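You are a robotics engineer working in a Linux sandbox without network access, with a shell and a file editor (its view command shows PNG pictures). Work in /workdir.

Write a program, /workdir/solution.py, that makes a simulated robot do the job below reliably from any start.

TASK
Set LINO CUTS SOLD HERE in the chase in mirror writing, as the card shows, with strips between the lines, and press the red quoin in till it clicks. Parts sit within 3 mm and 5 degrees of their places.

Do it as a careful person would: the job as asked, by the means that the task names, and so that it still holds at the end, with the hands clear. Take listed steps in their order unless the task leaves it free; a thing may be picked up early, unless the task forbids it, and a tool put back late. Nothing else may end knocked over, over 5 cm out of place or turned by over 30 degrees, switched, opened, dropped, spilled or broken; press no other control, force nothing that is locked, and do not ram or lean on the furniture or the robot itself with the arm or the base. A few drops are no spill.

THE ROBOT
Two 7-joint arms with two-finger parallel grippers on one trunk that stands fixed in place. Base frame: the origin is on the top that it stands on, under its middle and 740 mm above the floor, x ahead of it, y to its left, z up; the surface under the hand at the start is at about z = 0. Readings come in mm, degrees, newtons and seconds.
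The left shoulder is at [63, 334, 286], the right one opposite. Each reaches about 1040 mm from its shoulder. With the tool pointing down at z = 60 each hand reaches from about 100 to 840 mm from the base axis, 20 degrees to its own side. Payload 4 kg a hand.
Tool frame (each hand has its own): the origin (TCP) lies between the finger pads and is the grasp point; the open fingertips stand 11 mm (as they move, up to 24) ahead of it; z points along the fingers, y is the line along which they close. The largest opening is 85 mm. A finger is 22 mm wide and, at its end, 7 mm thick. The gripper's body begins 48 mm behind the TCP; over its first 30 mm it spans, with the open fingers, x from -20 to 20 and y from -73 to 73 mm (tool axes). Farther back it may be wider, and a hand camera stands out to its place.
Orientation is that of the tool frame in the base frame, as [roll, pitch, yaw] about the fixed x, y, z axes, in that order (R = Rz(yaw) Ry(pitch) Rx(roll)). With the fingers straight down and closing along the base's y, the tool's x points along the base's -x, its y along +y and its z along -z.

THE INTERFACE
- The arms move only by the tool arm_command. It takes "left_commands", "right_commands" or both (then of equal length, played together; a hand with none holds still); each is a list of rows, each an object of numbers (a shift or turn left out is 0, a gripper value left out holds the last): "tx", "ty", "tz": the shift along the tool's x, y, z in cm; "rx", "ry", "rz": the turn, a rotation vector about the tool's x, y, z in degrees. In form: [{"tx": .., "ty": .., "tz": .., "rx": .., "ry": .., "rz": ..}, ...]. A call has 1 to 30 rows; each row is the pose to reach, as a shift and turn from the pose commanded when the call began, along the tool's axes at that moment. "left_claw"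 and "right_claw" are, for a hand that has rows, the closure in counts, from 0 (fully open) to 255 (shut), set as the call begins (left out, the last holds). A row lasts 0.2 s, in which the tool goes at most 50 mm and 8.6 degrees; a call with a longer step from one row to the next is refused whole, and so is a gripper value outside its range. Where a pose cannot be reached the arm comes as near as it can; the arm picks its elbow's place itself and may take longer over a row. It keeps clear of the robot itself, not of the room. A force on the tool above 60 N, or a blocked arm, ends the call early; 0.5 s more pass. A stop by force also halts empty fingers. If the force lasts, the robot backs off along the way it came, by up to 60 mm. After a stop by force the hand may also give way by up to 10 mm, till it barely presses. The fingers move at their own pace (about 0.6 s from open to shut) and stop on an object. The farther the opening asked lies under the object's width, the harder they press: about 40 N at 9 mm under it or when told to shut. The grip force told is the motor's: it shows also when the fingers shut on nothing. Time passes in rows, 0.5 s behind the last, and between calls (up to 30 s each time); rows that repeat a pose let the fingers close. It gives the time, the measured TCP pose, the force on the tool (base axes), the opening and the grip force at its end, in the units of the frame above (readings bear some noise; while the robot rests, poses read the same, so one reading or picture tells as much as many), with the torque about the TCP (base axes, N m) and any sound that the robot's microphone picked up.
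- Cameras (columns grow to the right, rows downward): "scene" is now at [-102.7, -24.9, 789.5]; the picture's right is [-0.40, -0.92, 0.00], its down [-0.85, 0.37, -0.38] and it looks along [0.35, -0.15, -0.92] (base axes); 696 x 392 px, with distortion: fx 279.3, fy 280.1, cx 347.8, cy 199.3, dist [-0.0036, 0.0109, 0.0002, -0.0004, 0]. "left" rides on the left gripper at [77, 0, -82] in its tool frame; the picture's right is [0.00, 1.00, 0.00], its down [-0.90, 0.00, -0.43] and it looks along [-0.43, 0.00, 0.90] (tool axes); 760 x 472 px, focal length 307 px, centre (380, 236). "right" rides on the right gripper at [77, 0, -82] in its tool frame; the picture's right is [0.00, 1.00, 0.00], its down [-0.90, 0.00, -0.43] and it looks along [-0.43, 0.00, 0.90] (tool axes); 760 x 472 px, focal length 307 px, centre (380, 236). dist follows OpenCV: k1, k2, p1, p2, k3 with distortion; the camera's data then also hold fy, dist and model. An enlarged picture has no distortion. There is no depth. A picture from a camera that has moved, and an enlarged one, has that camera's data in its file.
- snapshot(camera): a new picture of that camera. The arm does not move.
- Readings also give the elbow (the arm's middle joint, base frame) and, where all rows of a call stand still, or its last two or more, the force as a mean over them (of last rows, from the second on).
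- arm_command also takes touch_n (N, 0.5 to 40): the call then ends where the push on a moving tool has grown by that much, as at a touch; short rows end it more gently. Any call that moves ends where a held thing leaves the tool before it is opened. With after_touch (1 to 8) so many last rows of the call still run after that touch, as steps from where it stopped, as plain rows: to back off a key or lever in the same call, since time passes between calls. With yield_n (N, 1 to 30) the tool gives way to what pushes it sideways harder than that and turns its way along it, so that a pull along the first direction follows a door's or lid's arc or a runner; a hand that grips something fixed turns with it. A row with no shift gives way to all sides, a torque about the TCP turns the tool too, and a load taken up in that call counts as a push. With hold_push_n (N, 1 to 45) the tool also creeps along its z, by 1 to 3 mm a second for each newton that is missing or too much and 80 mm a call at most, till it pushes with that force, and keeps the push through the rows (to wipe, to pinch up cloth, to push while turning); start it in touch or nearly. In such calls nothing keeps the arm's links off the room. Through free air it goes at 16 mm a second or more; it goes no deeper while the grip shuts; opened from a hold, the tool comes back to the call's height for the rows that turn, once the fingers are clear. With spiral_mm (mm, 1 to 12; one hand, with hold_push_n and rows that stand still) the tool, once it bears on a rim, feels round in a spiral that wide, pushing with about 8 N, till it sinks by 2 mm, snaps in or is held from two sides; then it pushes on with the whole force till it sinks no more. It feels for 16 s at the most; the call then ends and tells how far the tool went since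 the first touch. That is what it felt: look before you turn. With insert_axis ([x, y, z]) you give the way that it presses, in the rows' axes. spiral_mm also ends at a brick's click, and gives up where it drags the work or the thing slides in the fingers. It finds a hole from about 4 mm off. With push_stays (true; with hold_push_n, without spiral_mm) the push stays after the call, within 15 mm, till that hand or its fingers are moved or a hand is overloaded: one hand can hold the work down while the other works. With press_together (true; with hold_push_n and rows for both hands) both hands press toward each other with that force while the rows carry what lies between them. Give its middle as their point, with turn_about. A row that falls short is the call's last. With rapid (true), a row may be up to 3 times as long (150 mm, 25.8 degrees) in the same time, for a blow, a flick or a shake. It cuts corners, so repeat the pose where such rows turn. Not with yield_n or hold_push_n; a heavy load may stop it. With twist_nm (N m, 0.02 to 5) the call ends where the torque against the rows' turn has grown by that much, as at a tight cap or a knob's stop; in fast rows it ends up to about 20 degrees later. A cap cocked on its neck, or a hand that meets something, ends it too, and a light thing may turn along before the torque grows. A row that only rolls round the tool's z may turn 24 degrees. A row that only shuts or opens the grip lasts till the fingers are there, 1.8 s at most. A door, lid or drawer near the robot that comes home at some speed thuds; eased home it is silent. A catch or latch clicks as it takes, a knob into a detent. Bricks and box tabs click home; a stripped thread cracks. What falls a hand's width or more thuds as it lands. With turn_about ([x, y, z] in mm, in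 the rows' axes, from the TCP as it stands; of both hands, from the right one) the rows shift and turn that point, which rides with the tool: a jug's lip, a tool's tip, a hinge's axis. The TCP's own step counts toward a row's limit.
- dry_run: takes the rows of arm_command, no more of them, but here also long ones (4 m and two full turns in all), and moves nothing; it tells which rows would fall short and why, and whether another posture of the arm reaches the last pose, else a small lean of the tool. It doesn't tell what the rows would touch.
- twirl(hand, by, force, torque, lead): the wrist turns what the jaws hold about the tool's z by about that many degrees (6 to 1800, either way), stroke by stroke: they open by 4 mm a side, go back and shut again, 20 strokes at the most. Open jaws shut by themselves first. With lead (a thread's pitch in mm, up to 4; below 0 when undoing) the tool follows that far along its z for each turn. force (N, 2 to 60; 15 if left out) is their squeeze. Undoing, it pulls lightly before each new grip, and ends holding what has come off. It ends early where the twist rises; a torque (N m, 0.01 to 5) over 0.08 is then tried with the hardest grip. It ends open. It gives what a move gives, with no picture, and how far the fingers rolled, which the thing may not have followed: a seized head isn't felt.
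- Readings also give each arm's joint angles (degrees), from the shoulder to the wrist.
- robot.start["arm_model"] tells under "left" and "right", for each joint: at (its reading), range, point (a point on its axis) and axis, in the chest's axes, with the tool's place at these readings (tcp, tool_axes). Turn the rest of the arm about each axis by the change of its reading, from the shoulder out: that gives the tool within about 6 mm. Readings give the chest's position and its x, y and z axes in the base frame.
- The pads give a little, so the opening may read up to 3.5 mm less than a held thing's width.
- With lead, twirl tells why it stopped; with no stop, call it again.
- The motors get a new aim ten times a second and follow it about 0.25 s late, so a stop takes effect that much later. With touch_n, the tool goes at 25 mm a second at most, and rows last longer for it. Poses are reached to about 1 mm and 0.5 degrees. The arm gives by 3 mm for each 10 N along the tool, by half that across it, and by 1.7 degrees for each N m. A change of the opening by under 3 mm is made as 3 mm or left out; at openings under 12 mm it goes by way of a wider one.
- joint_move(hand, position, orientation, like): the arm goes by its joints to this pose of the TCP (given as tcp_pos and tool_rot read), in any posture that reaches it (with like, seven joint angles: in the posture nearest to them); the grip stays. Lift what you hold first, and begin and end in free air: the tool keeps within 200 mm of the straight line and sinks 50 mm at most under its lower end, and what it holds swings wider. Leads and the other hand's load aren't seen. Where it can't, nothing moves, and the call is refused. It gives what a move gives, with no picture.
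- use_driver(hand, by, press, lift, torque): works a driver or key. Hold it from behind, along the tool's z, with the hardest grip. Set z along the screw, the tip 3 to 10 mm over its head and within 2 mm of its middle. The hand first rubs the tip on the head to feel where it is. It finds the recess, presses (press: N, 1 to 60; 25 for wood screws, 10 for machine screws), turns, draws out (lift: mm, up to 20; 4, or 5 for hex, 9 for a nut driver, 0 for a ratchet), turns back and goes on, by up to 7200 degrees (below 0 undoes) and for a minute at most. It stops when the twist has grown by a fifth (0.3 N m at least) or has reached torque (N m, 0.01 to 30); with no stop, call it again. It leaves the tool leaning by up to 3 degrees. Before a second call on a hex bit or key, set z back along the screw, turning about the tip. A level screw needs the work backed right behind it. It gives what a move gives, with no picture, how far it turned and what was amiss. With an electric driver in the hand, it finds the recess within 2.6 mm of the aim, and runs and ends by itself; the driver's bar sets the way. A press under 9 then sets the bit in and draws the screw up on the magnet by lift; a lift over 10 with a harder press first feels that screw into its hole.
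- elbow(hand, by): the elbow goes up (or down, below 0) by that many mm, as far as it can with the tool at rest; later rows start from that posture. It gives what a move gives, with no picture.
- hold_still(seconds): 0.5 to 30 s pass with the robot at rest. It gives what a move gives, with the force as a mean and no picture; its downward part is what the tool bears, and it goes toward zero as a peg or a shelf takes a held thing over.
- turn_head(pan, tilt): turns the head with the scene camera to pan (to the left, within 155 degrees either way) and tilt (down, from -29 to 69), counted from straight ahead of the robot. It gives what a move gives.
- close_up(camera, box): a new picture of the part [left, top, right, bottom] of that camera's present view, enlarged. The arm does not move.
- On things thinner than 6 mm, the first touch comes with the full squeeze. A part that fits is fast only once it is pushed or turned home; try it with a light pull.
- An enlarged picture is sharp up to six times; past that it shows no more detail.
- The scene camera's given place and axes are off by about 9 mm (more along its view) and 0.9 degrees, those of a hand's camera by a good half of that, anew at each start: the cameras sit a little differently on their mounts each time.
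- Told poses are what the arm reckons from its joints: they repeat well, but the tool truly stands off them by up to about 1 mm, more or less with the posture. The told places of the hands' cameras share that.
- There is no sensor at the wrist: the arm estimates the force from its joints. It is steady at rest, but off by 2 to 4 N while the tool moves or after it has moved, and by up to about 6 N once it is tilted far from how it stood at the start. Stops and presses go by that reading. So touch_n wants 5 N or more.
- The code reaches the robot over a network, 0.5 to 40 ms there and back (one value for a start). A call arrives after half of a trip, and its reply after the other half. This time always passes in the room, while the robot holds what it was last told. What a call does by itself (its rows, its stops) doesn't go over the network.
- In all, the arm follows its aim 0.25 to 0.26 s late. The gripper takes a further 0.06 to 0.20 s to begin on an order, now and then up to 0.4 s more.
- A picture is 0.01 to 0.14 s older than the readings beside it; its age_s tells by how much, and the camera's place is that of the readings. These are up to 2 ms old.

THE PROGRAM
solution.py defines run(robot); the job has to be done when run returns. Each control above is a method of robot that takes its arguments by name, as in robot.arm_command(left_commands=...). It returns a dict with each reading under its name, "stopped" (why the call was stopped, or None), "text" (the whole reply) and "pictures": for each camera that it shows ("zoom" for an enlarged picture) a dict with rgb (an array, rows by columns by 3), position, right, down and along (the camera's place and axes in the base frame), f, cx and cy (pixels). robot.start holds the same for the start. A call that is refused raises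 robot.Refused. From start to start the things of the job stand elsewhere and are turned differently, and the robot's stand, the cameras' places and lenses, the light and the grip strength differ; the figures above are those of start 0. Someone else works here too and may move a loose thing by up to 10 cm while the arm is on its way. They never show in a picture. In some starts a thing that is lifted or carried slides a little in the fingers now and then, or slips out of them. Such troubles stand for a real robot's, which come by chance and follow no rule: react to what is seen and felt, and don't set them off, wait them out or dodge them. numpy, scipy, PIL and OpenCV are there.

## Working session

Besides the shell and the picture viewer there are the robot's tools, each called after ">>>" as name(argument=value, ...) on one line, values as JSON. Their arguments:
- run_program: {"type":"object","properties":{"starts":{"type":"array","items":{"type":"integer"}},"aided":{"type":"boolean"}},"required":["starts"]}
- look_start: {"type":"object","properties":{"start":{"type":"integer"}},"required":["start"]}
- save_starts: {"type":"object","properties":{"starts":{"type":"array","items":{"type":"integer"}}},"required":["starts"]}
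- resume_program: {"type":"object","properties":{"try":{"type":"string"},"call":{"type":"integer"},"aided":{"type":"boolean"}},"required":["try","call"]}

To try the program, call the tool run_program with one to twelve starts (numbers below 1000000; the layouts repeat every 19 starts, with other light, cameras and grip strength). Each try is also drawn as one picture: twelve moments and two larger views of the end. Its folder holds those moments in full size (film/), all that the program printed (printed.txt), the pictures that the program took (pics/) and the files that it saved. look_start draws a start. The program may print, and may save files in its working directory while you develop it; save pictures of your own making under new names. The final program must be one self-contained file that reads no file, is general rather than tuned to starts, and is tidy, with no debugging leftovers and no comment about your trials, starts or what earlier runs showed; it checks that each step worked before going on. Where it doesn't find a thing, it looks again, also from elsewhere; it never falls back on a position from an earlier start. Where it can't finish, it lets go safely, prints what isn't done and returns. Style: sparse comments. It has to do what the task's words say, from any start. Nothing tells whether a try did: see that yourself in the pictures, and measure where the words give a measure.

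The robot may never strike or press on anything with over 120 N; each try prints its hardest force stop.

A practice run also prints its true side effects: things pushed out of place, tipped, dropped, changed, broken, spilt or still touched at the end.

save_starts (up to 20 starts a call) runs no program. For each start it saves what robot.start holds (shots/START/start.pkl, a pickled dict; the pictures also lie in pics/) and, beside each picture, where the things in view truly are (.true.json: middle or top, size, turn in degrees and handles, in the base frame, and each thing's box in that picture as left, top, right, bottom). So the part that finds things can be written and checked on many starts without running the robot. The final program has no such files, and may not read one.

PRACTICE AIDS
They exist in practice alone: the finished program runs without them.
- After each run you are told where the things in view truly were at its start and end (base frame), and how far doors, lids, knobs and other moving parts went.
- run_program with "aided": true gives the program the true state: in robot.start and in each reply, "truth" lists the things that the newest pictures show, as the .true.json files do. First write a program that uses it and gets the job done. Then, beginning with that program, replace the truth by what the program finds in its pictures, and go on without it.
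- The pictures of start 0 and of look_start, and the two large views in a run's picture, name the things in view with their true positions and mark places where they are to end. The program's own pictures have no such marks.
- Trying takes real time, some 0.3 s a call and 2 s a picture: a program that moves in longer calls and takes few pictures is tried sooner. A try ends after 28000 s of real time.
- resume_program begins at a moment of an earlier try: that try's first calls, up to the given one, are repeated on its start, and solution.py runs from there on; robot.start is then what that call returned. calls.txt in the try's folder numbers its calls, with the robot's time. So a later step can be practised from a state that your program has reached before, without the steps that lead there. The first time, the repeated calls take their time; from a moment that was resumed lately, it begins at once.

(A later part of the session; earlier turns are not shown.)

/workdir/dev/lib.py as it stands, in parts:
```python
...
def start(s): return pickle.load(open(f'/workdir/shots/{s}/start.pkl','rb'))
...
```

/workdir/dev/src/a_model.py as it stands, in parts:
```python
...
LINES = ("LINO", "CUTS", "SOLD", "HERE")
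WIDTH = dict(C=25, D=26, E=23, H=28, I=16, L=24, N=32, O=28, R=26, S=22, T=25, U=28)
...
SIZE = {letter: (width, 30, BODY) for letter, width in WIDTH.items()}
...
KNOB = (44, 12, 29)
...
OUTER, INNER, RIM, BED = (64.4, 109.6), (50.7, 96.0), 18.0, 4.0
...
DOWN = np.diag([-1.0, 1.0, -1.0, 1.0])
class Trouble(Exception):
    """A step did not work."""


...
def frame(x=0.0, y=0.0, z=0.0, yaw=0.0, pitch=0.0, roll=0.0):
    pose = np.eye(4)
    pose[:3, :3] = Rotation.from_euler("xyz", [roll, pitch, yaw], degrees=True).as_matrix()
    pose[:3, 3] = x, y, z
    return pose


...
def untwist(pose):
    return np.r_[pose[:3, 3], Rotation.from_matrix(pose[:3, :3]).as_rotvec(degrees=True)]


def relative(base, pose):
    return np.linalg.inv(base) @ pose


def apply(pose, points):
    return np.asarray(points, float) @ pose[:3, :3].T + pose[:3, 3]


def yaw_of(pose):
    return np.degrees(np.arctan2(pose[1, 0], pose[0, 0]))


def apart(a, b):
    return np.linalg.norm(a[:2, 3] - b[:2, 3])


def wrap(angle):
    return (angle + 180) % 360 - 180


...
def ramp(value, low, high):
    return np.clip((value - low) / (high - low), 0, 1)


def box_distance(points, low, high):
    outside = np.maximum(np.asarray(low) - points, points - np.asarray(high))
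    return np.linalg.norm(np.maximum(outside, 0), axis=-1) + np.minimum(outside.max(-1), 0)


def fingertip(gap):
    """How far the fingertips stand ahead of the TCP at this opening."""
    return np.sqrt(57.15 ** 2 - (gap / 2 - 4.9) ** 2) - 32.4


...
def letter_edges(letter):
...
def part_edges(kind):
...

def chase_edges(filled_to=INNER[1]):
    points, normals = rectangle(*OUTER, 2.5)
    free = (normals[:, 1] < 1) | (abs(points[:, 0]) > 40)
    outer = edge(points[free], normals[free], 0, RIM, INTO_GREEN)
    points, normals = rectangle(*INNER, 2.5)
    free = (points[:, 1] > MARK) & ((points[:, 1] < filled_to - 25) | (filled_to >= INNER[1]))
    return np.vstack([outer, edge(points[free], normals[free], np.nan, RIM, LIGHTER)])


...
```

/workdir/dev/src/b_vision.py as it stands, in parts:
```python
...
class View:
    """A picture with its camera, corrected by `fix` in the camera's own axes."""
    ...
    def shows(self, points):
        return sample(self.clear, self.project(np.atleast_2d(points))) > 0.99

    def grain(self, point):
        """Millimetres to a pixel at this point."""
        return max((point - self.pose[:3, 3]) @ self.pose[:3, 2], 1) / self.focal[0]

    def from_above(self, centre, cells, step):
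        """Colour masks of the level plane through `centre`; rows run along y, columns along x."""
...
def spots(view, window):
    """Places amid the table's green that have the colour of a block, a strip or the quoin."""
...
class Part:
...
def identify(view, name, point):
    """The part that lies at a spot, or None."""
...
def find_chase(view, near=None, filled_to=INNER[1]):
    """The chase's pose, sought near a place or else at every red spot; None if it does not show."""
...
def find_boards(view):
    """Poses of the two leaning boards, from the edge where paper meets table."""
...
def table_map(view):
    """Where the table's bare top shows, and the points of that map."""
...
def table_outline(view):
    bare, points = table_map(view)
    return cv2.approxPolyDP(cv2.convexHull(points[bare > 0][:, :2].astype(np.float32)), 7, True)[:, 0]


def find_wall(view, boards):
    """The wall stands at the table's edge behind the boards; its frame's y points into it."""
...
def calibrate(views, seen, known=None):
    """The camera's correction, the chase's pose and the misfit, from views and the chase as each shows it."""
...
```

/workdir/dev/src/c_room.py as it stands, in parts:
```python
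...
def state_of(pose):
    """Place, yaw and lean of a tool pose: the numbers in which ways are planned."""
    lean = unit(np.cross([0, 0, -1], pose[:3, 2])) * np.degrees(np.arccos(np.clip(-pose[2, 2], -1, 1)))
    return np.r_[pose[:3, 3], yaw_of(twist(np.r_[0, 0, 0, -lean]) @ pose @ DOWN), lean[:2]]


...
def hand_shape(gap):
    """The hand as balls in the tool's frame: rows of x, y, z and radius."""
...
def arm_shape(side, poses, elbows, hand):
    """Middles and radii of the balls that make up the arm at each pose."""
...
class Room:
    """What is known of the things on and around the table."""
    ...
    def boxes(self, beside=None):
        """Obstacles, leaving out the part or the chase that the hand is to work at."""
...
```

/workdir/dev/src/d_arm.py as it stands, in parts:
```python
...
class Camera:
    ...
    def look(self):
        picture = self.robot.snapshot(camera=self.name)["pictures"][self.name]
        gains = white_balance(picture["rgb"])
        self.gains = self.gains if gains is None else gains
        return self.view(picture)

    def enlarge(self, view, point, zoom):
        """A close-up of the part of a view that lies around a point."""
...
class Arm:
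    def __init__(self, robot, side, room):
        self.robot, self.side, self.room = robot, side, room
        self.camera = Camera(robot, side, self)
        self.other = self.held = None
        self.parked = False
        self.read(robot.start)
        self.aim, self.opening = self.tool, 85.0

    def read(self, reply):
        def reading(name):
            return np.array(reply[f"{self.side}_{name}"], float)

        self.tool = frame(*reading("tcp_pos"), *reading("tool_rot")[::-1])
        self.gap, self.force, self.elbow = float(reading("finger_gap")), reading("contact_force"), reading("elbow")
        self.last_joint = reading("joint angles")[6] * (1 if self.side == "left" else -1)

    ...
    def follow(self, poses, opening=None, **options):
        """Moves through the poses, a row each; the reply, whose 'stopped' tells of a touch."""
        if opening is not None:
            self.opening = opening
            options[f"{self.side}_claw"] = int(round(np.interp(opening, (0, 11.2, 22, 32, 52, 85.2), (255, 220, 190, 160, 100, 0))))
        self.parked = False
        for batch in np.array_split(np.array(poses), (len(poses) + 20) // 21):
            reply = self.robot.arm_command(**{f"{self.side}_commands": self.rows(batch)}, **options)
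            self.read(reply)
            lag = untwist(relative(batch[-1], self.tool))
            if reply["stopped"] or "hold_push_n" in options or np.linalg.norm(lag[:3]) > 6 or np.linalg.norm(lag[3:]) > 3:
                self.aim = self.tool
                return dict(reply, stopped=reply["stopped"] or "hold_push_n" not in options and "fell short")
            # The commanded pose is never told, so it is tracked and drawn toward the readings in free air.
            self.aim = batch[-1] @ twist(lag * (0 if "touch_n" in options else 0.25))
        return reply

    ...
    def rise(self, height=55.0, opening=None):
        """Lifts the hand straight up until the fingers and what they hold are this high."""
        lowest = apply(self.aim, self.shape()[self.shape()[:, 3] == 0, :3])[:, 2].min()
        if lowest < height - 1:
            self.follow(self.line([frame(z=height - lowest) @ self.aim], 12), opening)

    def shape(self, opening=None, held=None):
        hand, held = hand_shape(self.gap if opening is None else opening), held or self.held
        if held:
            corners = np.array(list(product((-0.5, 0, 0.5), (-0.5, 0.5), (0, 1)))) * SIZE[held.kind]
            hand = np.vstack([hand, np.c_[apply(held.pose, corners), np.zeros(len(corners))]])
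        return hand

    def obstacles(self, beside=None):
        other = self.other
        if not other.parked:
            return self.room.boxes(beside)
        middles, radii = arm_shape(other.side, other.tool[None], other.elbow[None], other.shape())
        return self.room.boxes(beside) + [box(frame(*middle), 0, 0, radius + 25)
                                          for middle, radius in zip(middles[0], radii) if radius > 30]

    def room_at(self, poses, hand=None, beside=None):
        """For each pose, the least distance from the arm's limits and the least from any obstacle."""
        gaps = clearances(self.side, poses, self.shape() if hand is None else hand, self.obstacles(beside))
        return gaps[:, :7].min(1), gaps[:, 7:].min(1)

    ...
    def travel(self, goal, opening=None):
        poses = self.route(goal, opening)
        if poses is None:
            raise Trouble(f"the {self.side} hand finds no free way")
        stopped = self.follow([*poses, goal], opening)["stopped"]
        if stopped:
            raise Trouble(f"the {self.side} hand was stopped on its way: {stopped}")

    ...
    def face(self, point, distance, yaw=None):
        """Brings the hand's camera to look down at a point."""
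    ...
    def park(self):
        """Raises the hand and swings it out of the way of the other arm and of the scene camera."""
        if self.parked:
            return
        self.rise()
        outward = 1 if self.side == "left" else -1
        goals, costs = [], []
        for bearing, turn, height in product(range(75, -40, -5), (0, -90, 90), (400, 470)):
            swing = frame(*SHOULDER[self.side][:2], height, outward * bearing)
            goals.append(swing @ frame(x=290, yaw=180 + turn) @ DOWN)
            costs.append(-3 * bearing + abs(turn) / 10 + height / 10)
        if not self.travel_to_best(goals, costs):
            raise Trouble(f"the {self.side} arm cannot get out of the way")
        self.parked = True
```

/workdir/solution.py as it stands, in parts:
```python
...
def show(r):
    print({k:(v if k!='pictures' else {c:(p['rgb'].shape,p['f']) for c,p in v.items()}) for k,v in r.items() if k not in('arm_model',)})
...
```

View /workdir/pics/a.png

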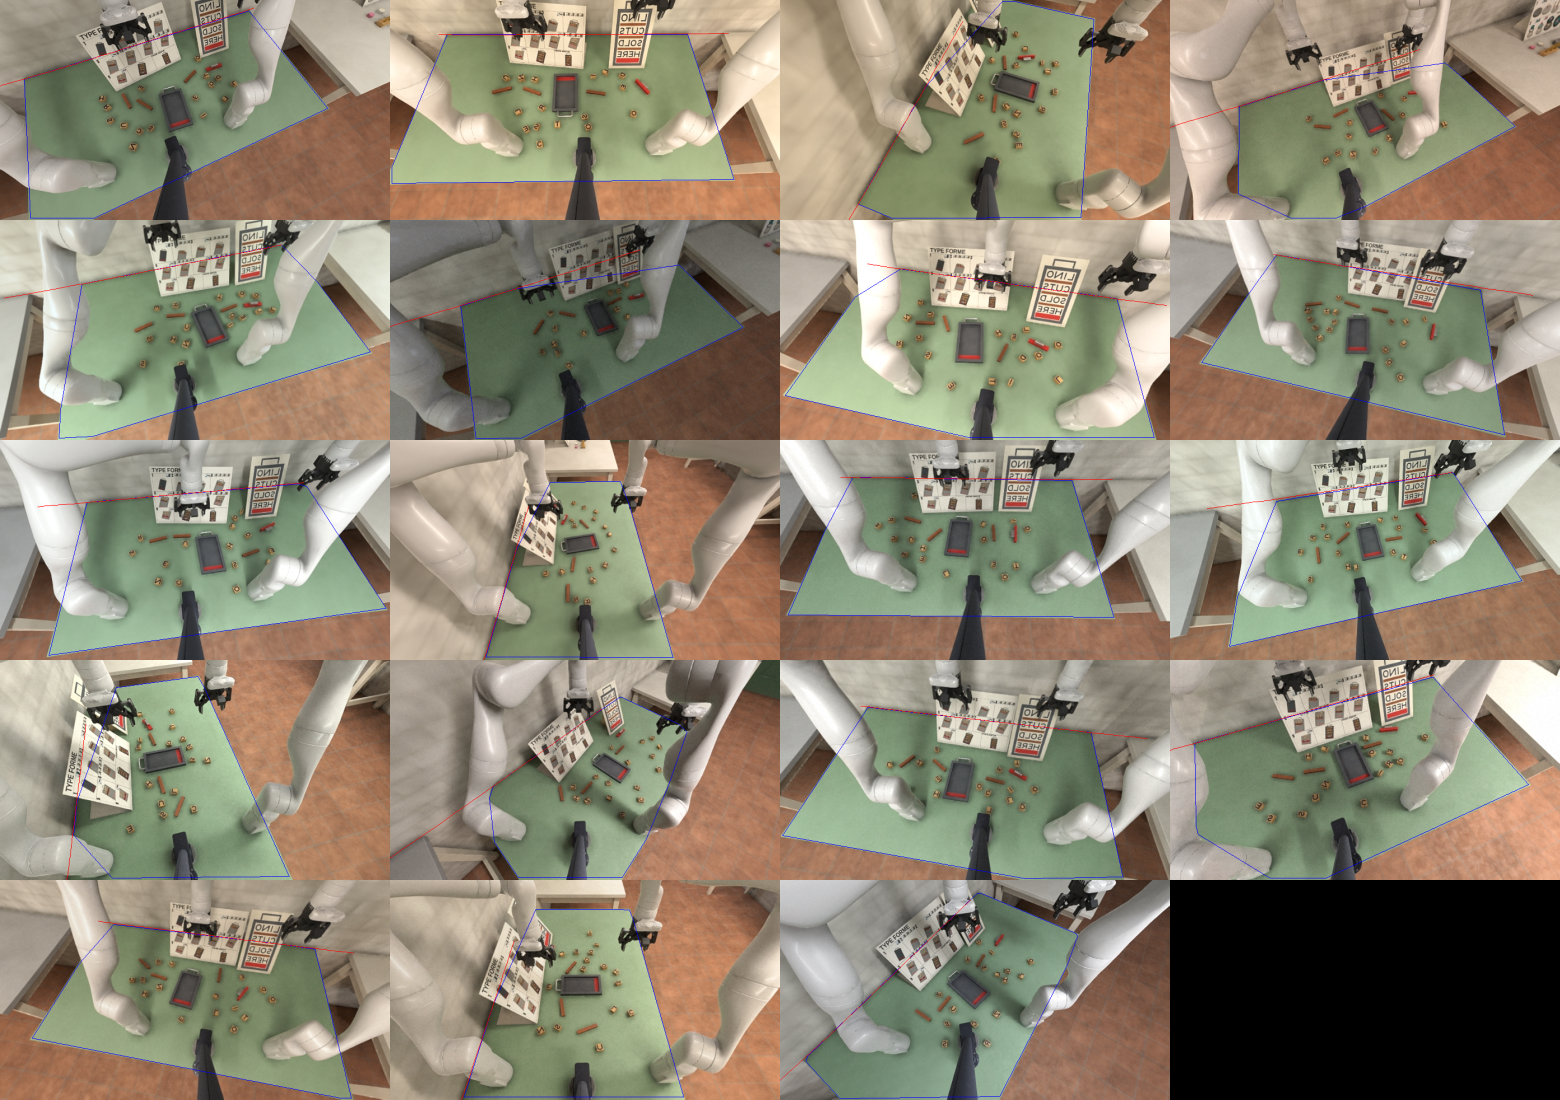

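```bash
cd /workdir && python3 - <<'E'
p='dev/src/d_arm.py'; s=open(p).read()
a=s.index("    def obstacles(self"); b=s.index("    def room_at")
s=s[:a]+'''    def bulk(self):
        """The arm as it stands, as obstacles for the other one."""
        middles, radii = arm_shape(self.side, self.tool[None], self.elbow[None], self.shape())
        return [box(frame(*middle), 0, 0, radius + 25) for middle, radius in zip(middles[0], radii) if radius > 30]

    def obstacles(self, beside=None):
        return self.room.boxes(beside) + self.other.at_rest

'''+s[b:]
s=s.replace("        self.aim, self.opening = self.tool, 85.0\n","        self.aim, self.at_rest = self.tool, self.bulk()\n")
s=s.replace("            self.opening = opening\n","")
s=s.replace("        self.parked = True\n","        self.parked, self.at_rest = True, self.bulk()\n")
open(p,'w').write(s)
E
cat > dev/src/e_plan.py <<'E'


# ---------------------------------------------------------------- what goes where, and how it is held

HOVER, PRESS = 42.0, 0.7


class Slot:
    """A part's place in the chase, with all before it pushed up to the head and the right side."""

    def __init__(self, kind, x, y, ends_line=False):
        self.kind, self.x, self.y, self.ends_line = kind, x, y, ends_line
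        self.pose, self.head = frame(x, y, BED), y + SIZE[kind][1] / 2
        self.setback = 19.0 if kind == "strip" else 0.0

    def way_in(self):
        """Poses of the part in the chase: it comes down with room to spare and slides up to its neighbours."""
        x, y = self.x, self.y - self.setback
        if self.kind in WIDTH and not self.ends_line:
            return [frame(x - 3, y - 3, 30), frame(x - 3, y - 3, BED + 1), frame(x + PRESS, y + PRESS, BED + 1), frame(x, y, BED)]
        if self.kind in WIDTH:
            level = RIM + 2.5
            return [frame(x - 3, y - 2.5, 30), frame(x - 3, y - 2.5, level), frame(x + PRESS, y - 2.5, level),
                    frame(x + PRESS / 2, y - 2.5, BED + 1), frame(x + PRESS / 2, y + PRESS, BED + 1), frame(x, y, BED)]
        snug, depth = (0, BED) if self.kind == "strip" else (PRESS / 2, BED + 5)
        return [frame(x - 2.5, y - 2.5, 32), frame(x - 2.5, y - 2.5, RIM + 5), frame(x - 2.5, y + 2 * snug, RIM + 4),
                frame(x - 2.5, y + snug, RIM, pitch=4.5), frame(x + PRESS / 2, y + snug, RIM, pitch=4.5),
                frame(x + PRESS / 2, y + snug, RIM - 5), frame(x, y, depth)]


def layout():
    slots, y = [], INNER[1]
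    for line in LINES:
        if slots:
            slots.append(Slot("strip", INNER[0] - 50, y - 8))
            y -= 16
        x = INNER[0]
        for index, letter in enumerate(line, 1):
            slots.append(Slot(letter, x - WIDTH[letter] / 2, y - 15, index == len(line)))
            x -= WIDTH[letter]
        y -= 30
    return slots + [Slot("quoin", INNER[0] - 50, y - 11)]


class Grip:
    """A way to hold a part: the tool's pose in the part's frame, the width held and the opening before."""

    def __init__(self, part, tips, width, spare, cost):
        self.part, self.width, self.opening, self.cost = part, width, width + 2 * spare, cost
        self.pose = tips @ DOWN @ frame(z=-fingertip(width))

    def tools(self, pose):
        return [frame(z=height) @ pose @ self.pose for height in (0, HOVER / 2, HOVER)]


def setting_grips(part):
    """Grips that keep the fingers above the rim and off the letter beside."""
    kind = part.kind
    x, z, width = (min(0, WIDTH[kind] / 2 - 13.5), RIM - BED + 1, 30) if kind in WIDTH else (
        (0, 4, 16) if kind == "strip" else (0, KNOB[2] - 6, KNOB[1]))
    return [(flip, Grip(part, frame(yaw=flip) @ frame(x, 0, z, yaw), width, spare, 12 - spare))
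            for flip in ((0, 180) if kind in SYMMETRIC else (0,)) for yaw in (0, 180) for spare in (12, 8, 5)]


def fetching_grips(part):
    """Any grip that will do to shift a part on the table, leaning if need be."""
    kind, grips = part.kind, []
    length, depth, height = KNOB if kind == "quoin" else SIZE[kind]
    sides = [(0, depth), (180, depth)] + [(90, length), (270, length)] * (kind in WIDTH)
    skews = (0, -14, 14) if kind in WIDTH else (0,)
    shifts = (0, -25, 25) if kind == "strip" else (0,)
    for (yaw, width), skew, x, pitch, roll, spare in product(sides, skews, shifts, range(-60, 61, 10), (0, -10, 10), (12, 7)):
        low = 11 * abs(np.sin(np.radians(pitch))) + (width / 2 + spare + 7) * abs(np.sin(np.radians(roll)))
        z = max(height - 11, low + 2)
        cost = abs(pitch) + 3 * abs(roll) + 2 * abs(skew) + abs(x) / 2 + 2 * (12 - spare)
        if z < height - 4:
            grips.append(Grip(part, frame(x, 0, z, yaw + skew, pitch, roll), width, spare, cost))
    return grips


def strain(arm, grips, poses, beside, opening=None):
    """How hard it is to be at these parts' poses with these grips; infinite where the arm cannot."""
    result = np.zeros(len(grips))
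    openings = np.array([grip.opening if opening is None else grip.width + opening for grip in grips])
    for value in np.unique(openings):
        chosen = np.flatnonzero(openings == value)
        tools = np.array([grips[index].tools(poses[index]) for index in chosen])
        reach, room = (gap.reshape(len(chosen), -1).min(1) for gap in arm.room_at(tools.reshape(-1, 4, 4), hand_shape(value), beside))
        result[chosen] = np.where(np.minimum(reach, room) > 0, 25 * ramp(-reach, -60, 0) + 10 * ramp(-room, -3, 0), np.inf)
    return result
E
cat > dev/src/f_job.py <<'E'


# ---------------------------------------------------------------- the job

class Job:
    def __init__(self, robot):
        self.robot, self.room = robot, Room()
        self.left, self.right = self.arms = [Arm(robot, side, self.room) for side in ("left", "right")]
        self.left.other, self.right.other = self.right, self.left
        self.scene, self.active = Camera(robot, "scene"), self.left
        self.slots, self.done, self.unclear, self.failed = layout(), [], [], []

    # -- finding things

    def map_room(self, view):
        room = self.room
        room.boards.update(find_boards(view))
        if room.boards:
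            room.wall, room.outline = find_wall(view, room.boards), table_outline(view)

    def get_bearings(self):
        room = self.room
        for pan, tilt in ((0, 62), (-30, 55), (30, 55), (0, 45)):
            self.robot.turn_head(pan=pan, tilt=tilt)
            view = self.scene.look()
            self.map_room(view)
            room.chase = find_chase(view) if room.chase is None else room.chase
            if room.chase is not None and "sheet" in room.boards:
                break
        else:
            raise Trouble("the chase and the instruction sheet were not both found")
        for arm in self.arms:
            arm.park()
        self.map_room(self.scene.look())
        for arm in self.arms:
            self.calibrate_hand(arm)
        self.clear_hands()
        view = self.scene.look()
        view = self.scene.enlarge(view, room.chase[:3, 3], 1.6)
        seen = find_chase(view, room.chase)
        if seen is not None:
            self.scene.fix = calibrate([view], [seen], room.chase)[0]
            self.map_room(self.scene.look())
            room.doubt = 14.0
        if "card" not in room.boards:
            self.find_card()

    def find_card(self):
        sheet = self.room.boards["sheet"]
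        for arm, x in product(self.arms[::-1], (330, 220)):
            self.use(arm)
            if arm.face(apply(sheet, (x, -60, 0)), 420, yaw_of(sheet) + 90):
                card = find_boards(arm.camera.look()).get("card")
                if card is not None:
                    self.room.boards["card"] = card
                    return

    def calibrate_hand(self, arm):
        """Finds how the hand's camera truly sits, from views of the empty chase from all sides."""
        self.use(arm)
        for _ in range(3):
            offset = self.room.chase[:3, 3] - SHOULDER[arm.side]
            outward, views, seen = np.degrees(np.arctan2(offset[1], offset[0])), [], []
            for turn, distance in ((50, 260), (120, 190), (180, 310), (240, 190), (310, 240)):
                if arm.face(self.room.chase[:3, 3], distance, outward + turn):
                    view = arm.camera.look()
                    chase = find_chase(view, self.room.chase)
                    if chase is not None:
                        views.append(view), seen.append(chase)
                        self.room.chase = chase
            if len(views) >= 3:
                fix, chase, misfit = calibrate(views, seen)
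                if misfit < 0.6:
                    arm.camera.fix, self.room.chase = fix, chase
                    return
            self.find_chase_again()
            self.use(arm)
        raise Trouble(f"the {arm.side} hand's camera gets no steady view of the chase")

    def find_chase_again(self):
        self.clear_hands()
        chase = find_chase(self.scene.look(), None, self.filled_to())
        self.room.chase = self.room.chase if chase is None else chase

    def filled_to(self):
        return min([slot.head - SIZE[slot.kind][1] for slot in self.done], default=INNER[1])

    def accounted(self, point, known):
        """Whether a spot of colour belongs to a known part, or lies where no loose part is sought."""
        def within(pose, x, y):
            return box_distance(relative(pose, frame(*point))[:2, 3], (-x / 2, -y / 2), (x / 2, y / 2)) < 9

        return (any(within(part.pose, *SIZE[part.kind][:2]) for part in known)
                or within(self.room.chase, 2 * INNER[0], 2 * INNER[1])
                or cv2.pointPolygonTest(self.room.outline, (float(point[0]), float(point[1])), True) < 8)

    def look_around(self, camera):
        """Brings the list of loose parts up to date with all that a camera shows."""
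        room, view = self.room, camera.look()
        room.loose = [part for part in room.loose
                      if view.from_above(part.pose[:3, 3] + (0, 0, 10), 3, 3.0)["table"].mean() < 0.6]
        waiting = spots(view, (room.outline.min(0), room.outline.max(0)))[::-1]
        waiting = [(name, point) for name, point in waiting if view.grain(point) < 4.5]
        self.unclear = []
        while waiting := [spot for spot in waiting if not self.accounted(spot[1], room.loose)]:
            first = waiting[0][1]
            if camera.arm and view.grain(first) > 2:
                waiting.pop(0)
                continue
            near = [point for _, point in waiting if np.linalg.norm(point - first) < 130]
            close = camera.enlarge(view, (np.mean(near, axis=0) + first) / 2, view.grain(first) / 0.7)
            for index, (name, point) in list(enumerate(waiting)):
                inside = close.shows(point + 30 * np.array([(1, 0, 0), (-1, 0, 0), (0, 1, 0), (0, -1, 0)])).all()
                if (inside or index == 0) and not self.accounted(point, room.loose):
                    part = identify(close, name, point)
                    if part:
                        room.loose = [other for other in room.loose if apart(other.pose, part.pose) > 14] + [part]
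                    if not part or not self.accounted(point, [part]):
                        self.unclear.append(point)
                        waiting[index] = None
            waiting = [spot for spot in waiting if spot]
        self.unclear = [point for point in self.unclear if not self.accounted(point, room.loose)]

    def search(self, kind):
        """Looks for a part of this kind, first with the scene camera and then with the hands."""
        def found():
            return any(part.kind == kind for part in self.room.loose)

        self.clear_hands()
        self.look_around(self.scene)
        bare, points = table_map(self.scene.look())
        hidden = points[::8, ::8][cv2.blur(bare.astype(np.float32), (9, 9))[::8, ::8] < 0.3]
        hidden = [point for point in hidden if not self.accounted(point, self.room.loose)
                  and relative(self.room.wall, frame(*point))[1, 3] < -150]
        places = self.unclear + sorted(hidden, key=lambda point: np.linalg.norm(point - self.room.chase[:3, 3]))
        while places and not found():
            place = places[0]
            for arm in sorted(self.arms, key=lambda arm: abs(np.linalg.norm(place - SHOULDER[arm.side]) - 480)):
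                self.use(arm)
                if arm.face(place, 260):
                    self.look_around(arm.camera)
                    if found():
                        return
            places = [point for point in places if np.linalg.norm(point - place) > 90]
        if not found():
            raise Lost(f"no {kind} was found")

    # -- handling parts

    def use(self, arm):
        arm.other.park()
        self.active = arm

    def clear_hands(self):
        self.active.park()
        self.active.other.park()

    def setting_plans(self, part, slot):
        """(cost, arm, grip, flip) for each way to take a part straight to its slot."""
        flips, grips = zip(*setting_grips(part))
        goals = [self.room.chase @ frame(slot.x, slot.y - slot.setback, BED, flip) for flip in flips]
        plans = []
        for arm in self.arms:
            costs = strain(arm, grips, [part.pose] * len(grips), part) + strain(arm, grips, goals, self.room.chase, 6)
            costs += [grip.cost + 12 * (arm is not self.active) + self.penalty(arm, grip) for grip in grips]
            plans += [plan for plan in zip(costs, [arm] * len(grips), grips, flips) if np.isfinite(plan[0])]
        return plans

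    def penalty(self, arm, grip):
        """Grips like those that have failed on a part are tried last."""
        tool = grip.part.pose @ grip.pose
        return sum(60 for side, pose in self.failed if side == arm.side and apart(pose, tool) < 25
                   and np.linalg.norm(untwist(relative(pose, tool))[3:]) < 15)

    def free_places(self, parts_off):
        """Bare places on the table, those near the chase first."""
        bare, points = table_map(self.scene.look())
        room = cv2.distanceTransform(bare, cv2.DIST_L2, 5)[::5, ::5] * 5
        places = [point for point in points[::5, ::5][room > parts_off]
                  if all(np.linalg.norm(point - part.pose[:3, 3]) > parts_off + 20 for part in self.room.loose)]
        return sorted(places, key=lambda point: np.linalg.norm(point - self.room.chase[:3, 3]))

    def resting_place(self, arm, grip, slot, places):
        """A pose on the table to which this grip can bring the part, and from which it can be set."""
        poses = [frame(*place, yaw) for place in places for yaw in range(0, 360, 30)]
        costs = strain(arm, [grip] * len(poses), poses, grip.part) + np.repeat(np.arange(len(places)), 12)
        best = None
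        for index in [index for index in np.argsort(costs) if np.isfinite(costs[index])][:60]:
            plans = self.setting_plans(Part(slot.kind, poses[index]), slot)
            if plans and (best is None or costs[index] + min(plan[0] for plan in plans) < best[0]):
                best = costs[index] + min(plan[0] for plan in plans), poses[index]
            if best and best[0] < costs[index] + 25:
                break
        return best and best[1]

    def fetch(self, parts, slot):
        """Shifts one of the parts to a place where an arm can take it for setting."""
        self.clear_hands()
        places, options = self.free_places(50 if slot.kind in WIDTH else 75)[:150:2], []
        for part, arm in product(parts, self.arms):
            grips = fetching_grips(part)
            costs = strain(arm, grips, [part.pose] * len(grips), part)
            options += [(cost + grip.cost + self.penalty(arm, grip), arm, grip) for cost, grip in zip(costs, grips) if np.isfinite(cost)]
        for _, arm, grip in sorted(options, key=lambda option: option[0])[:12]:
            pose = self.resting_place(arm, grip, slot, places)
            if pose is not None:
                self.pick(arm, grip)
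                return self.put_down(arm, grip, pose)
        raise Lost(f"no hand can get at the {slot.kind}")

    def pick(self, arm, grip):
        part = grip.part
        self.use(arm)
        self.failed.append((arm.side, part.pose @ grip.pose))
        arm.travel(grip.tools(part.pose)[-1], grip.opening)
        view = arm.camera.look()
        close = arm.camera.enlarge(view, part.pose[:3, 3] + (0, 0, 10), 2.5 if part.kind in WIDTH else 1.3)
        seen = identify(close, "wood" if part.kind in WIDTH else part.kind, part.pose[:3, 3])
        if seen and seen.kind in SYMMETRIC and abs(yaw_of(relative(part.pose, seen.pose))) > 90:
            seen.pose = seen.pose @ frame(yaw=180)
        if not seen or seen.kind != part.kind or apart(seen.pose, part.pose) > 20 or abs(yaw_of(relative(part.pose, seen.pose))) > 10:
            self.room.loose.remove(part)
            raise Trouble(f"the {part.kind} is not where it was")
        part.pose = seen.pose
        low, _, high = grip.tools(part.pose)
        if min(gap.min() for gap in arm.room_at([low, high], beside=part)) < -3:
            raise Trouble(f"there is no room to grip the {part.kind} that way")
        arm.follow(arm.line([frame(z=-HOVER / 3) @ high], 12))
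        if arm.follow(arm.line([low], 4.5), touch_n=8)["stopped"]:
            raise Trouble(f"the fingers met something on their way down to the {part.kind}")
        arm.grip(max(grip.width - 12, 0))
        arm.held, arm.width = Part(part.kind, relative(arm.tool, part.pose)), arm.gap
        self.room.loose.remove(part)
        if not -5 < arm.gap - grip.width < 8:
            arm.held = None
            raise Trouble(f"the fingers closed to {arm.gap:.0f} mm on the {part.kind}")
        self.failed.pop()
        arm.rise(HOVER)

    def put_down(self, arm, grip, pose):
        low, _, high = grip.tools(pose)
        arm.travel(high)
        arm.follow(arm.line([frame(z=0.5) @ low], 3.5), touch_n=6)
        part = Part(arm.held.kind, pose)
        arm.held = None
        arm.grip(grip.opening)
        arm.rise()
        self.room.loose.append(part)

    def see_chase(self, view):
        chase, share = view.fit(chase_edges(self.filled_to()), self.room.chase, (4, 2, 1.2))
        if share < 0.55:
            raise Trouble("the chase is not where it was")
        self.room.chase = chase
        return chase

    def place(self, arm, slot, flip):
        arm.held.pose = arm.held.pose @ frame(yaw=flip)
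        way = slot.way_in()
        arm.travel(self.room.chase @ frame(slot.x - 3, slot.y - slot.setback - 3, HOVER) @ np.linalg.inv(arm.held.pose))
        view = arm.camera.look()
        chase = self.see_chase(view)
        expected = arm.tool @ arm.held.pose
        pose, share = view.fit(held_edges(slot.kind), expected, (3, 2, 1.2), (5, 2, 0.1, 0, 0, 3))
        arm.held.pose = relative(arm.tool, pose)
        if share < 0.6:
            raise Trouble(f"the {slot.kind} has shifted in the fingers")
        tools = [chase @ pose @ np.linalg.inv(arm.held.pose) for pose in way]
        arm.follow(arm.line(tools[:1], 8))
        if arm.follow(arm.line(tools[1:], 2.5), touch_n=12)["stopped"]:
            raise Trouble(f"the {slot.kind} met something on its way in")
        arm.held = None
        arm.grip(arm.gap + 8)
        arm.rise(HOVER)

    def push_strip(self, arm, slot):
        """Slides the strip up to the line with the shut fingers."""
        yaw = 0 if abs(wrap(state_of(arm.aim)[3] - yaw_of(self.room.chase))) < 90 else 180

        def tips(back, z):
            return self.room.chase @ frame(0, slot.y - 15 - back, z, yaw) @ DOWN @ frame(z=-fingertip(0))

        arm.follow(arm.line([tips(slot.setback + 6, 30)], 6), 0)
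        if arm.follow(arm.line([tips(slot.setback + 6, BED + 4), tips(4, BED + 4)], 4), touch_n=10)["stopped"]:
            raise Trouble("the strip does not slide")
        arm.follow(arm.line([tips(-1.2, BED + 4)], 1), touch_n=9)
        arm.follow(arm.line([tips(4, BED + 4), tips(4, HOVER + 10)], 8))

    def press_quoin(self, arm, slot):
        yaw = 0 if abs(wrap(state_of(arm.aim)[3] - yaw_of(self.room.chase))) < 90 else 180
        top = self.room.chase @ frame(slot.x, slot.y, BED + KNOB[2], yaw) @ DOWN @ frame(z=-fingertip(0))
        arm.follow(arm.line([frame(z=16) @ top], 6) + [frame(z=16) @ top] * 3, 0)
        arm.follow(arm.line([top], 1.5), touch_n=6)
        for _ in range(12):
            reply = arm.follow(arm.line([frame(z=-2) @ arm.aim], 1), touch_n=40)
            print("press", arm.tool[2, 3] - top[2, 3], arm.force, reply["stopped"], [line for line in reply["text"].splitlines() if "ound" in line or "click" in line], [k for k in reply if not k.startswith(("left", "right"))])
            if arm.force[2] > 48 or "click" in reply["text"]:
                break
        arm.rise()

    def set_part(self, slot):
        parts = [part for part in self.room.loose if part.kind == slot.kind]
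        if not parts:
            return self.search(slot.kind)
        plans = [plan for part in parts for plan in self.setting_plans(part, slot)]
        if not plans:
            return self.fetch(parts, slot)
        _, arm, grip, flip = min(plans, key=lambda plan: plan[0])
        self.pick(arm, grip)
        self.place(arm, slot, flip)
        if slot.kind == "strip":
            self.push_strip(arm, slot)
        if slot.kind == "quoin":
            self.press_quoin(arm, slot)
        self.done.append(slot)
        self.check(arm, slot)

    def check(self, arm, slot):
        view = arm.camera.look()
        self.see_chase(view)

    def recover(self):
        arm = self.active
        if arm.held:
            raise Lost("holding")
        arm.grip(min(arm.gap + 16, 85))
        arm.rise(110)
        self.look_around(arm.camera)

    def work(self):
        self.get_bearings()
        self.clear_hands()
        self.look_around(self.scene)
        for slot in self.slots:
            for _ in range(14):
                try:
                    self.set_part(slot)
                except Trouble as trouble:
                    print(f"Trying again: {trouble}.")
                    self.recover()
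                if slot in self.done:
                    break
            else:
                raise Lost(f"the {slot.kind} could not be set")
        self.clear_hands()


def run(robot):
    job = Job(robot)
    try:
        job.work()
        print("Done.")
    except (Trouble, Lost) as trouble:
        print(f"Not done: {trouble}.")
E
python3 - <<'E'
p='/workdir/dev/src/a_model.py'; s=open(p).read()
s=s.replace('''    """A step did not work."""
''','''    """A step did not work, but may when it is tried again."""


class Lost(Exception):
    """The job cannot go on."""
''')
s=s.replace('''def chase_edges(''','''def held_edges(kind):
    """The edges that show whatever lies behind the part."""
    return letter_edges(kind) if kind in WIDTH else part_edges(kind)


def chase_edges(''')
open(p,'w').write(s)
E
cat > dev/build.py <<'E'
import glob,sys
s=''.join(open(f).read() for f in sorted(glob.glob('/workdir/dev/src/*.py')))
for extra in sys.argv[1:]: s+='\n\n'+open('/workdir/dev/'+extra+'.py').read()
compile(s,'solution.py','exec'); open('/workdir/solution.py','w').write(s); print(len(s.splitlines()),'lines')
E
cat > dev/debug.py <<'E'
import time, pickle, traceback
np.set_printoptions(suppress=True, precision=2, linewidth=200)
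_LOG = open('log.txt', 'w'); _N = [0]; _T0 = time.time(); _VIEWS = []
def log(*a): print(f'[{_N[0]} {time.time()-_T0:.0f}s]', *a, file=_LOG, flush=True)
class _Robot:
    def __init__(s, r): s.r = r; s.start = r.start; s.Refused = r.Refused; s.truth = r.start.get('truth')
    def __getattr__(s, name):
        def call(**kw):
            _N[0] += 1
            reply = getattr(s.r, name)(**kw)
            if reply.get('truth'): s.truth = reply['truth']
            extra = {k: v for k, v in reply.items() if not k.startswith(('left_', 'right_', 'chest', 'head')) and k not in ('text', 'pictures', 'clock', 'truth') and v}
            if name == 'arm_command':
                h = 'left' if 'left_commands' in kw else 'right'
                log('   ', h[0], len(kw[h+'_commands']), {k: v for k, v in kw.items() if 'commands' not in k} or '', reply[h+'_tcp_pos'], reply[h+'_tool_rot'], 'F', reply[h+'_contact_force'], 'gap', reply[h+'_finger_gap'], 'q', np.round(reply[h+'_joint angles']).astype(int), extra or '')
            return reply
        return call
def _trace(cls, name, show=lambda *a, **k: '', after=lambda r, *a, **k: ''):
    f = getattr(cls, name)
    def g(*a, **k):
        log(name, show(*a, **k))
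        r = f(*a, **k)
        t = after(r, *a, **k)
        if t: log(name, '->', t)
        return r
    setattr(cls, name, g)
def _p(pose): return np.r_[pose[:3, 3], yaw_of(pose)].round(1)
def _parts(job): return ' '.join(f'{p.kind}({p.pose[0,3]:.0f},{p.pose[1,3]:.0f},{yaw_of(p.pose):.0f})' for p in job.room.loose)
_trace(Job, 'calibrate_hand', lambda j, a: a.side, lambda r, j, a: f'{a.camera.fix} {_p(j.room.chase)}')
_trace(Job, 'get_bearings', after=lambda r, j: f'scene {j.scene.fix} boards { {k: _p(v) for k, v in j.room.boards.items()} } wall {_p(j.room.wall)}')
_trace(Job, 'look_around', lambda j, c: c.name, lambda r, j, c: f'{len(j.room.loose)} {_parts(j)} unclear {[p[:2].round().tolist() for p in j.unclear]}')
_trace(Job, 'search', lambda j, k: k)
_trace(Job, 'find_card')
_trace(Job, 'fetch', lambda j, p, s: s.kind)
_trace(Job, 'pick', lambda j, a, g: f'{a.side} {g.part.kind} {_p(g.part.pose)} tool {state_of(g.part.pose @ g.pose).round()} open {g.opening}', lambda r, j, a, g: f'{_p(g.part.pose)}')
_trace(Job, 'put_down', lambda j, a, g, p: _p(p))
_trace(Job, 'place', lambda j, a, s, *r: s.kind)
_trace(Job, 'recover')
_trace(Arm, 'park', lambda a: a.side) if False else None
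_fit = View.fit
def _logged_fit(self, edges, pose, reaches, freedom=(50, 50, 0, 0, 0, 30)):
    r = _fit(self, edges, pose, reaches, freedom)
    who = traceback.extract_stack(limit=2)[0].name
    if who not in ('identify', 'find_chase', 'calibrate'): log('  fit', who, untwist(relative(pose, r[0])), round(r[1], 2))
    return r
View.fit = _logged_fit
_check = Job.check
def _checked(self, arm, slot):
    r = _check(self, arm, slot)
    view = arm.camera.look()
    pose, share = _fit(view, held_edges(slot.kind), self.room.chase @ slot.pose, (3, 2, 1.2), (5, 5, 3, 0, 0, 5))
    log('  SET', slot.kind, untwist(relative(self.room.chase @ slot.pose, pose))[[0, 1, 2, 5]], round(share, 2))
    return r
Job.check = _checked
_print = print
def print(*a, **k):
    if 'file' not in k: log('PRINT', *a)
    _print(*a, **k)
_run = run
def run(robot):
    _run(_Robot(robot))
    _print(f'calls {_N[0]}, {time.time()-_T0:.0f} s')
E
python3 dev/build.py debug
```

```text
1301 lines
```

>>> run_program(starts=[6])

```text
start 6: the program ran to its end; ended at 103 s after 52 calls; force stops 0; side effects: forme sold3 is still touched; picture: runs/007_start6/film.png
truly, at the start (base frame, mm): type chase middle [326.0, 126.0, 9.0], turned -80.0 degrees; letter l block middle [199.0, -295.0, 12.0], turned 135.0 degrees; letter i block middle [146.0, -92.0, 12.0], turned -107.0 degrees; letter n block middle [381.0, 481.0, 12.0], turned 161.0 degrees; letter o block middle [297.0, -207.0, 12.0], turned 112.0 degrees; spacing strip middle [392.0, 270.0, 6.0], turned -150.0 degrees; letter c block middle [277.0, 374.0, 12.0], turned -151.0 degrees; letter u block middle [424.0, 365.0, 12.0], turned 12.0 degrees; letter t block middle [134.0, -15.0, 12.0], turned -172.0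 degrees; letter s block middle [496.0, 450.0, 12.0], turned 18.0 degrees; spacing strip middle [373.0, 379.0, 6.0], turned -81.0 degrees; letter s block middle [197.0, 299.0, 12.0], turned -95.0 degrees; letter o block middle [372.0, -298.0, 12.0], turned 4.0 degrees; letter l block middle [429.0, -142.0, 12.0], turned -169.0 degrees; letter d block middle [269.0, -136.0, 12.0], turned -37.0 degrees; spacing strip middle [284.0, -44.0, 6.0], turned -17.0 degrees
truly, at the end (base frame, mm): type chase middle [326.0, 126.0, 9.0], turned -80.0 degrees; letter l block middle [199.0, -295.0, 12.0], turned 135.0 degrees; letter i block middle [146.0, -92.0, 12.0], turned -107.0 degrees; letter o block middle [297.0, -207.0, 12.0], turned 112.0 degrees; spacing strip middle [392.0, 270.0, 6.0], turned -150.0 degrees; letter c block middle [277.0, 374.0, 12.0], turned -151.0 degrees; letter u block middle [424.0, 365.0, 12.0], turned 12.0 degrees; letter t block middle [134.0, -15.0, 12.0], turned -172.0 degrees; spacing strip middle [373.0, 379.0, 6.0], turned -81.0 degrees; letter s block middle [197.0, 299.0, 12.0], turned -95.0 degrees; letter o block middle [372.0, -298.0, 12.0], turned 4.0 degrees; letter l block middle [394.0, 98.0, 18.0], turned -80.0 degrees; letter d block middle [269.0, -136.0, 12.0], turned -37.0 degrees; spacing strip middle [284.0, -44.0, 6.0], turned -17.0 degrees; letter h block middle [381.0, -8.0, 12.0], turned -52.0 degrees; letter e block middle [375.0, -85.0, 12.0], turned -93.0 degrees
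Trying again: the L met something on its way in.
Not done: holding.
calls 52, 85 s
```

```bash
cd /workdir && cut -c1-260 runs/007_start6/log.txt; wc -l dev/src/*
```

```text
[0 0s] get_bearings 
[3 6s]     l 18  [291.0, 340.8, 322.1] [179.9, -0.2, -48.5] F [-1.3, -0.6, -0.3] gap 85.2 q [  3 -11   5 113   1  78  50] {"left joints allow a turn about the tool's z of": [130.0, -310.0]}
[4 8s]     l 18  [134.8, 610.7, 400.3] [-179.9, -0.1, 75.0] F [-0.8, 0.1, 0.2] gap 85.2 q [-35  -5  36  94   3  91  -4] {"left joints allow a turn about the tool's z of": [240.0, -170.0]}
[5 10s]     r 17  [134.8, -610.9, 399.9] [-179.8, -0.1, -75.0] F [-0.6, -0.6, 0.6] gap 85.2 q [ 39 -41  56  94  35 108 -54] {"right joints allow a turn about the tool's z of": [170.0, -240.0]}
[6 12s] calibrate_hand left
[7 14s]     l 19 {'left_claw': 1} [258.0, 352.4, 273.5] [172.8, 3.5, -54.3] F [-1.4, 0.3, -0.9] gap 85.2 q [  3  -7   9 120   0  75  60] {"left joints allow a turn about the tool's z of": [120.0, -240.0]}
[8 17s]     l 18 {'left_claw': 1} [367.4, 123.2, 160.5] [-179.8, -15.1, -168.6] F [-1.4, -1.2, 0.0] gap 85.2 q [ 16  28 -15 103  -4  62 141] {"left joints allow a turn about the tool's z of": [110.0, -360.0]}
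[10 19s]     l 14 {'left_claw': 1} [315.0, 166.0, 90.9] [-179.9, -14.8, -98.7] F [0.2, -1.7, 0.5] gap 85.2 q [ 12  22  -7 135 -31  24 108] {"left joints allow a turn about the tool's z of": [180.0, -330.0]}
[12 22s]     l 12 {'left_claw': 1} [281.5, 145.4, 210.9] [179.9, -14.9, -38.7] F [0.9, 0.1, -0.4] gap 85.2 q [ 40  -5   0 134   0  37  -1] {"left joints allow a turn about the tool's z of": [180.0, -180.0]}
[14 25s]     l 13 {'left_claw': 1} [272.5, 106.6, 90.5] [-179.8, -14.9, 21.1] F [-0.8, 1.5, 2.0] gap 85.2 q [  66   22    6  134   30   26 -108] {"left joints allow a turn about the tool's z of": [330.0, -150.0]}
[16 28s]     l 14 {'left_claw': 1} [313.0, 83.2, 140.7] [-179.9, -15.1, 91.1] F [-1.2, 0.7, 1.2] gap 85.2 q [  64   27   16  108    3   57 -141] {"left joints allow a turn about the tool's z of": [360.0, -110.0]}
[17 29s] calibrate_hand -> [-1.27 -0.34 -1.51 -0.54  0.39 -0.86] [309.9 123.1  -0.  -80. ]
[17 29s] calibrate_hand right
[18 32s]     l 20  [133.5, 610.2, 399.3] [179.7, 0.1, 75.0] F [-0.2, -0.4, -0.1] gap 85.2 q [ 38 -40  56  94  34 108 -53] {"left joints allow a turn about the tool's z of": [240.0, -170.0]}
[19 34s]     r 13 {'right_claw': 1} [218.2, -209.2, 275.0] [-179.5, -7.7, -71.7] F [0.0, -1.3, 0.9] gap 85.2 q [  26  -11  -17  122    4   71 -116] {"right joints allow a turn about the tool's z of": [60.0, -360.0]}
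[20 35s]     r 13 {'right_claw': 1} [295.7, 159.3, 160.0] [179.8, -15.0, -69.0] F [-0.5, -1.8, 0.2] gap 85.2 q [  60   49  -21   63   24   83 -151] {"right joints allow a turn about the tool's z of": [70.0, -350.0]}
[22 38s]     r 14 {'right_claw': 1} [268.2, 120.9, 90.3] [-180.0, -15.2, 1.2] F [-0.3, 0.0, -0.9] gap 85.2 q [  53   42  -33   99   49   52 -112] {"right joints allow a turn about the tool's z of": [130.0, -300.0]}
[24 41s]     r 12 {'right_claw': 1} [296.4, 90.6, 210.3] [-179.9, -15.0, 61.2] F [-2.0, 0.9, 0.4] gap 85.2 q [ 18  35 -65 103  44  53 -38] {"right joints allow a turn about the tool's z of": [220.0, -240.0]}
[26 44s]     r 12 {'right_claw': 1} [334.1, 86.0, 90.7] [179.9, -15.1, 120.9] F [-0.9, 0.5, 0.9] gap 85.2 q [ 10  62 -73  98  57  57  24] {"right joints allow a turn about the tool's z of": [290.0, -160.0]}
[28 47s]     r 14 {'right_claw': 1} [352.1, 131.5, 139.7] [180.0, -15.1, -169.0] F [0.5, -2.3, -0.5] gap 85.2 q [ 26  72 -84  63  57  96 102] {"right joints allow a turn about the tool's z of": [330.0, -80.0]}
[29 48s] calibrate_hand -> [ 0.19  1.76 -0.77  0.28  0.06 -0.43] [312.4 122.6  -0.  -79.8]
[30 51s]     r 20  [241.2, -249.5, 274.1] [-175.0, 5.3, 54.8] F [0.7, 0.2, 1.3] gap 85.2 q [ -67   25 -113  119   18   78    1] {"right joints allow a turn about the tool's z of": [210.0, -250.0]}
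[31 53s]     r 20  [135.9, -610.4, 400.3] [179.9, -0.1, -75.0] F [-0.3, -1.4, -0.8] gap 85.2 q [-140   36 -117   91   33  104  -48] {"right joints allow a turn about the tool's z of": [170.0, -240.0]}
[34 57s] get_bearings -> scene [  3.05  10.52 -15.42  -0.01  -0.63  -0.71] boards {'sheet': array([516., 178.,   0., -83.]), 'card': array([ 498. , -242. ,    0. ,  -86.5])} wall [754.4   6.6   0.  -89.5]
[34 57s] look_around scene
[40 66s] look_around -> 20 quoin(367,-207,71) strip(288,-43,163) H(386,-7,128) E(381,-85,-93) D(275,-136,-36) L(435,-141,-168) O(303,-207,113) O(379,-298,4) strip(373,379,100) strip(393,270,31) N(381,481,162) S(496,451,19) C(277,373,-151) U(425,365,12) R(225,4
[40 66s] pick left L [ 434.7 -141.4    0.  -168.2] tool [ 436. -141.   39.   12.    0.    0.] open 54
[41 68s]     l 18 {'left_claw': 94} [294.1, 211.5, 230.8] [-179.8, 0.2, -54.2] F [-0.5, 0.8, 1.6] gap 53.2 q [113 -12  77 124  14  60  11] {"left joints allow a turn about the tool's z of": [240.0, -200.0]}
[42 71s]     l 17 {'left_claw': 94} [437.4, -140.7, 80.7] [-179.8, 0.0, -168.1] F [-0.9, -0.5, 0.2] gap 53.2 q [ 54  52   6  68  -6  60 121] {"left joints allow a turn about the tool's z of": [90.0, -330.0]}
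[45 73s]     l 3  [431.3, -141.0, 67.6] [-179.9, 0.0, -168.1] F [-1.1, 0.3, 1.3] gap 53.2 q [ 55  52   6  70  -6  58 120] {"left joints allow a turn about the tool's z of": [90.0, -330.0]}
[46 74s]     l 8 {'touch_n': 8} [431.4, -140.8, 38.3] [-179.9, 0.0, -168.1] F [0.0, 0.1, 0.8] gap 53.2 q [ 55  54   7  71  -7  55 121] {"left joints allow a turn about the tool's z of": [90.0, -330.0]}
[47 75s]     l 3 {'left_claw': 201} [431.4, -140.8, 38.3] [-179.9, 0.0, -168.1] F [0.1, 0.2, 0.9] gap 30.0 q [ 55  54   7  71  -7  55 121] {"left joints allow a turn about the tool's z of": [90.0, -330.0]}
[48 77s]     l 5  [431.2, -140.8, 80.6] [-179.9, 0.0, -168.1] F [-1.5, -0.7, -0.1] gap 30.0 q [ 55  51   7  69  -6  60 120] {"left joints allow a turn about the tool's z of": [90.0, -330.0]}
[48 77s] pick -> [ 429.3 -141.7    0.  -168.1]
[48 77s] place L
[49 80s]     l 14  [394.7, 103.5, 80.5] [-179.9, 0.1, -79.5] F [0.0, -0.4, 0.6] gap 30.0 q [ 55  34  30 114 -26  40  70] {"left joints allow a turn about the tool's z of": [190.0, -290.0]}
[50 80s]   fit see_chase [ 1.29 -2.47 -0.    0.   -0.   -0.3 ] 0.55
[50 80s]   fit place [-0.37 -0.97 -0.   -0.    0.   -0.03] 0.93
[51 81s]     l 3  [393.8, 100.8, 68.4] [180.0, 0.1, -80.0] F [-0.1, -0.7, 0.5] gap 30.0 q [ 55  35  29 114 -27  38  71] {"left joints allow a turn about the tool's z of": [190.0, -290.0]}
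[52 85s]     l 18 {'touch_n': 12} [393.3, 101.1, 44.6] [179.6, 0.5, -80.2] F [-0.4, 0.7, 0.1] gap 30.0 q [ 53  38  26 114 -28  35  73] {'stopped': "stopped in row 17 (left hand): the force on the tool changed by as much as was asked; the commanded pose now lie
[52 85s] PRINT Trying again: the L met something on its way in.
[52 85s] recover 
[52 85s] PRINT Not done: holding.
  204 dev/src/a_model.py
  311 dev/src/b_vision.py
  107 dev/src/c_room.py
  171 dev/src/d_arm.py
   90 dev/src/e_plan.py
  354 dev/src/f_job.py
 1237 total
```

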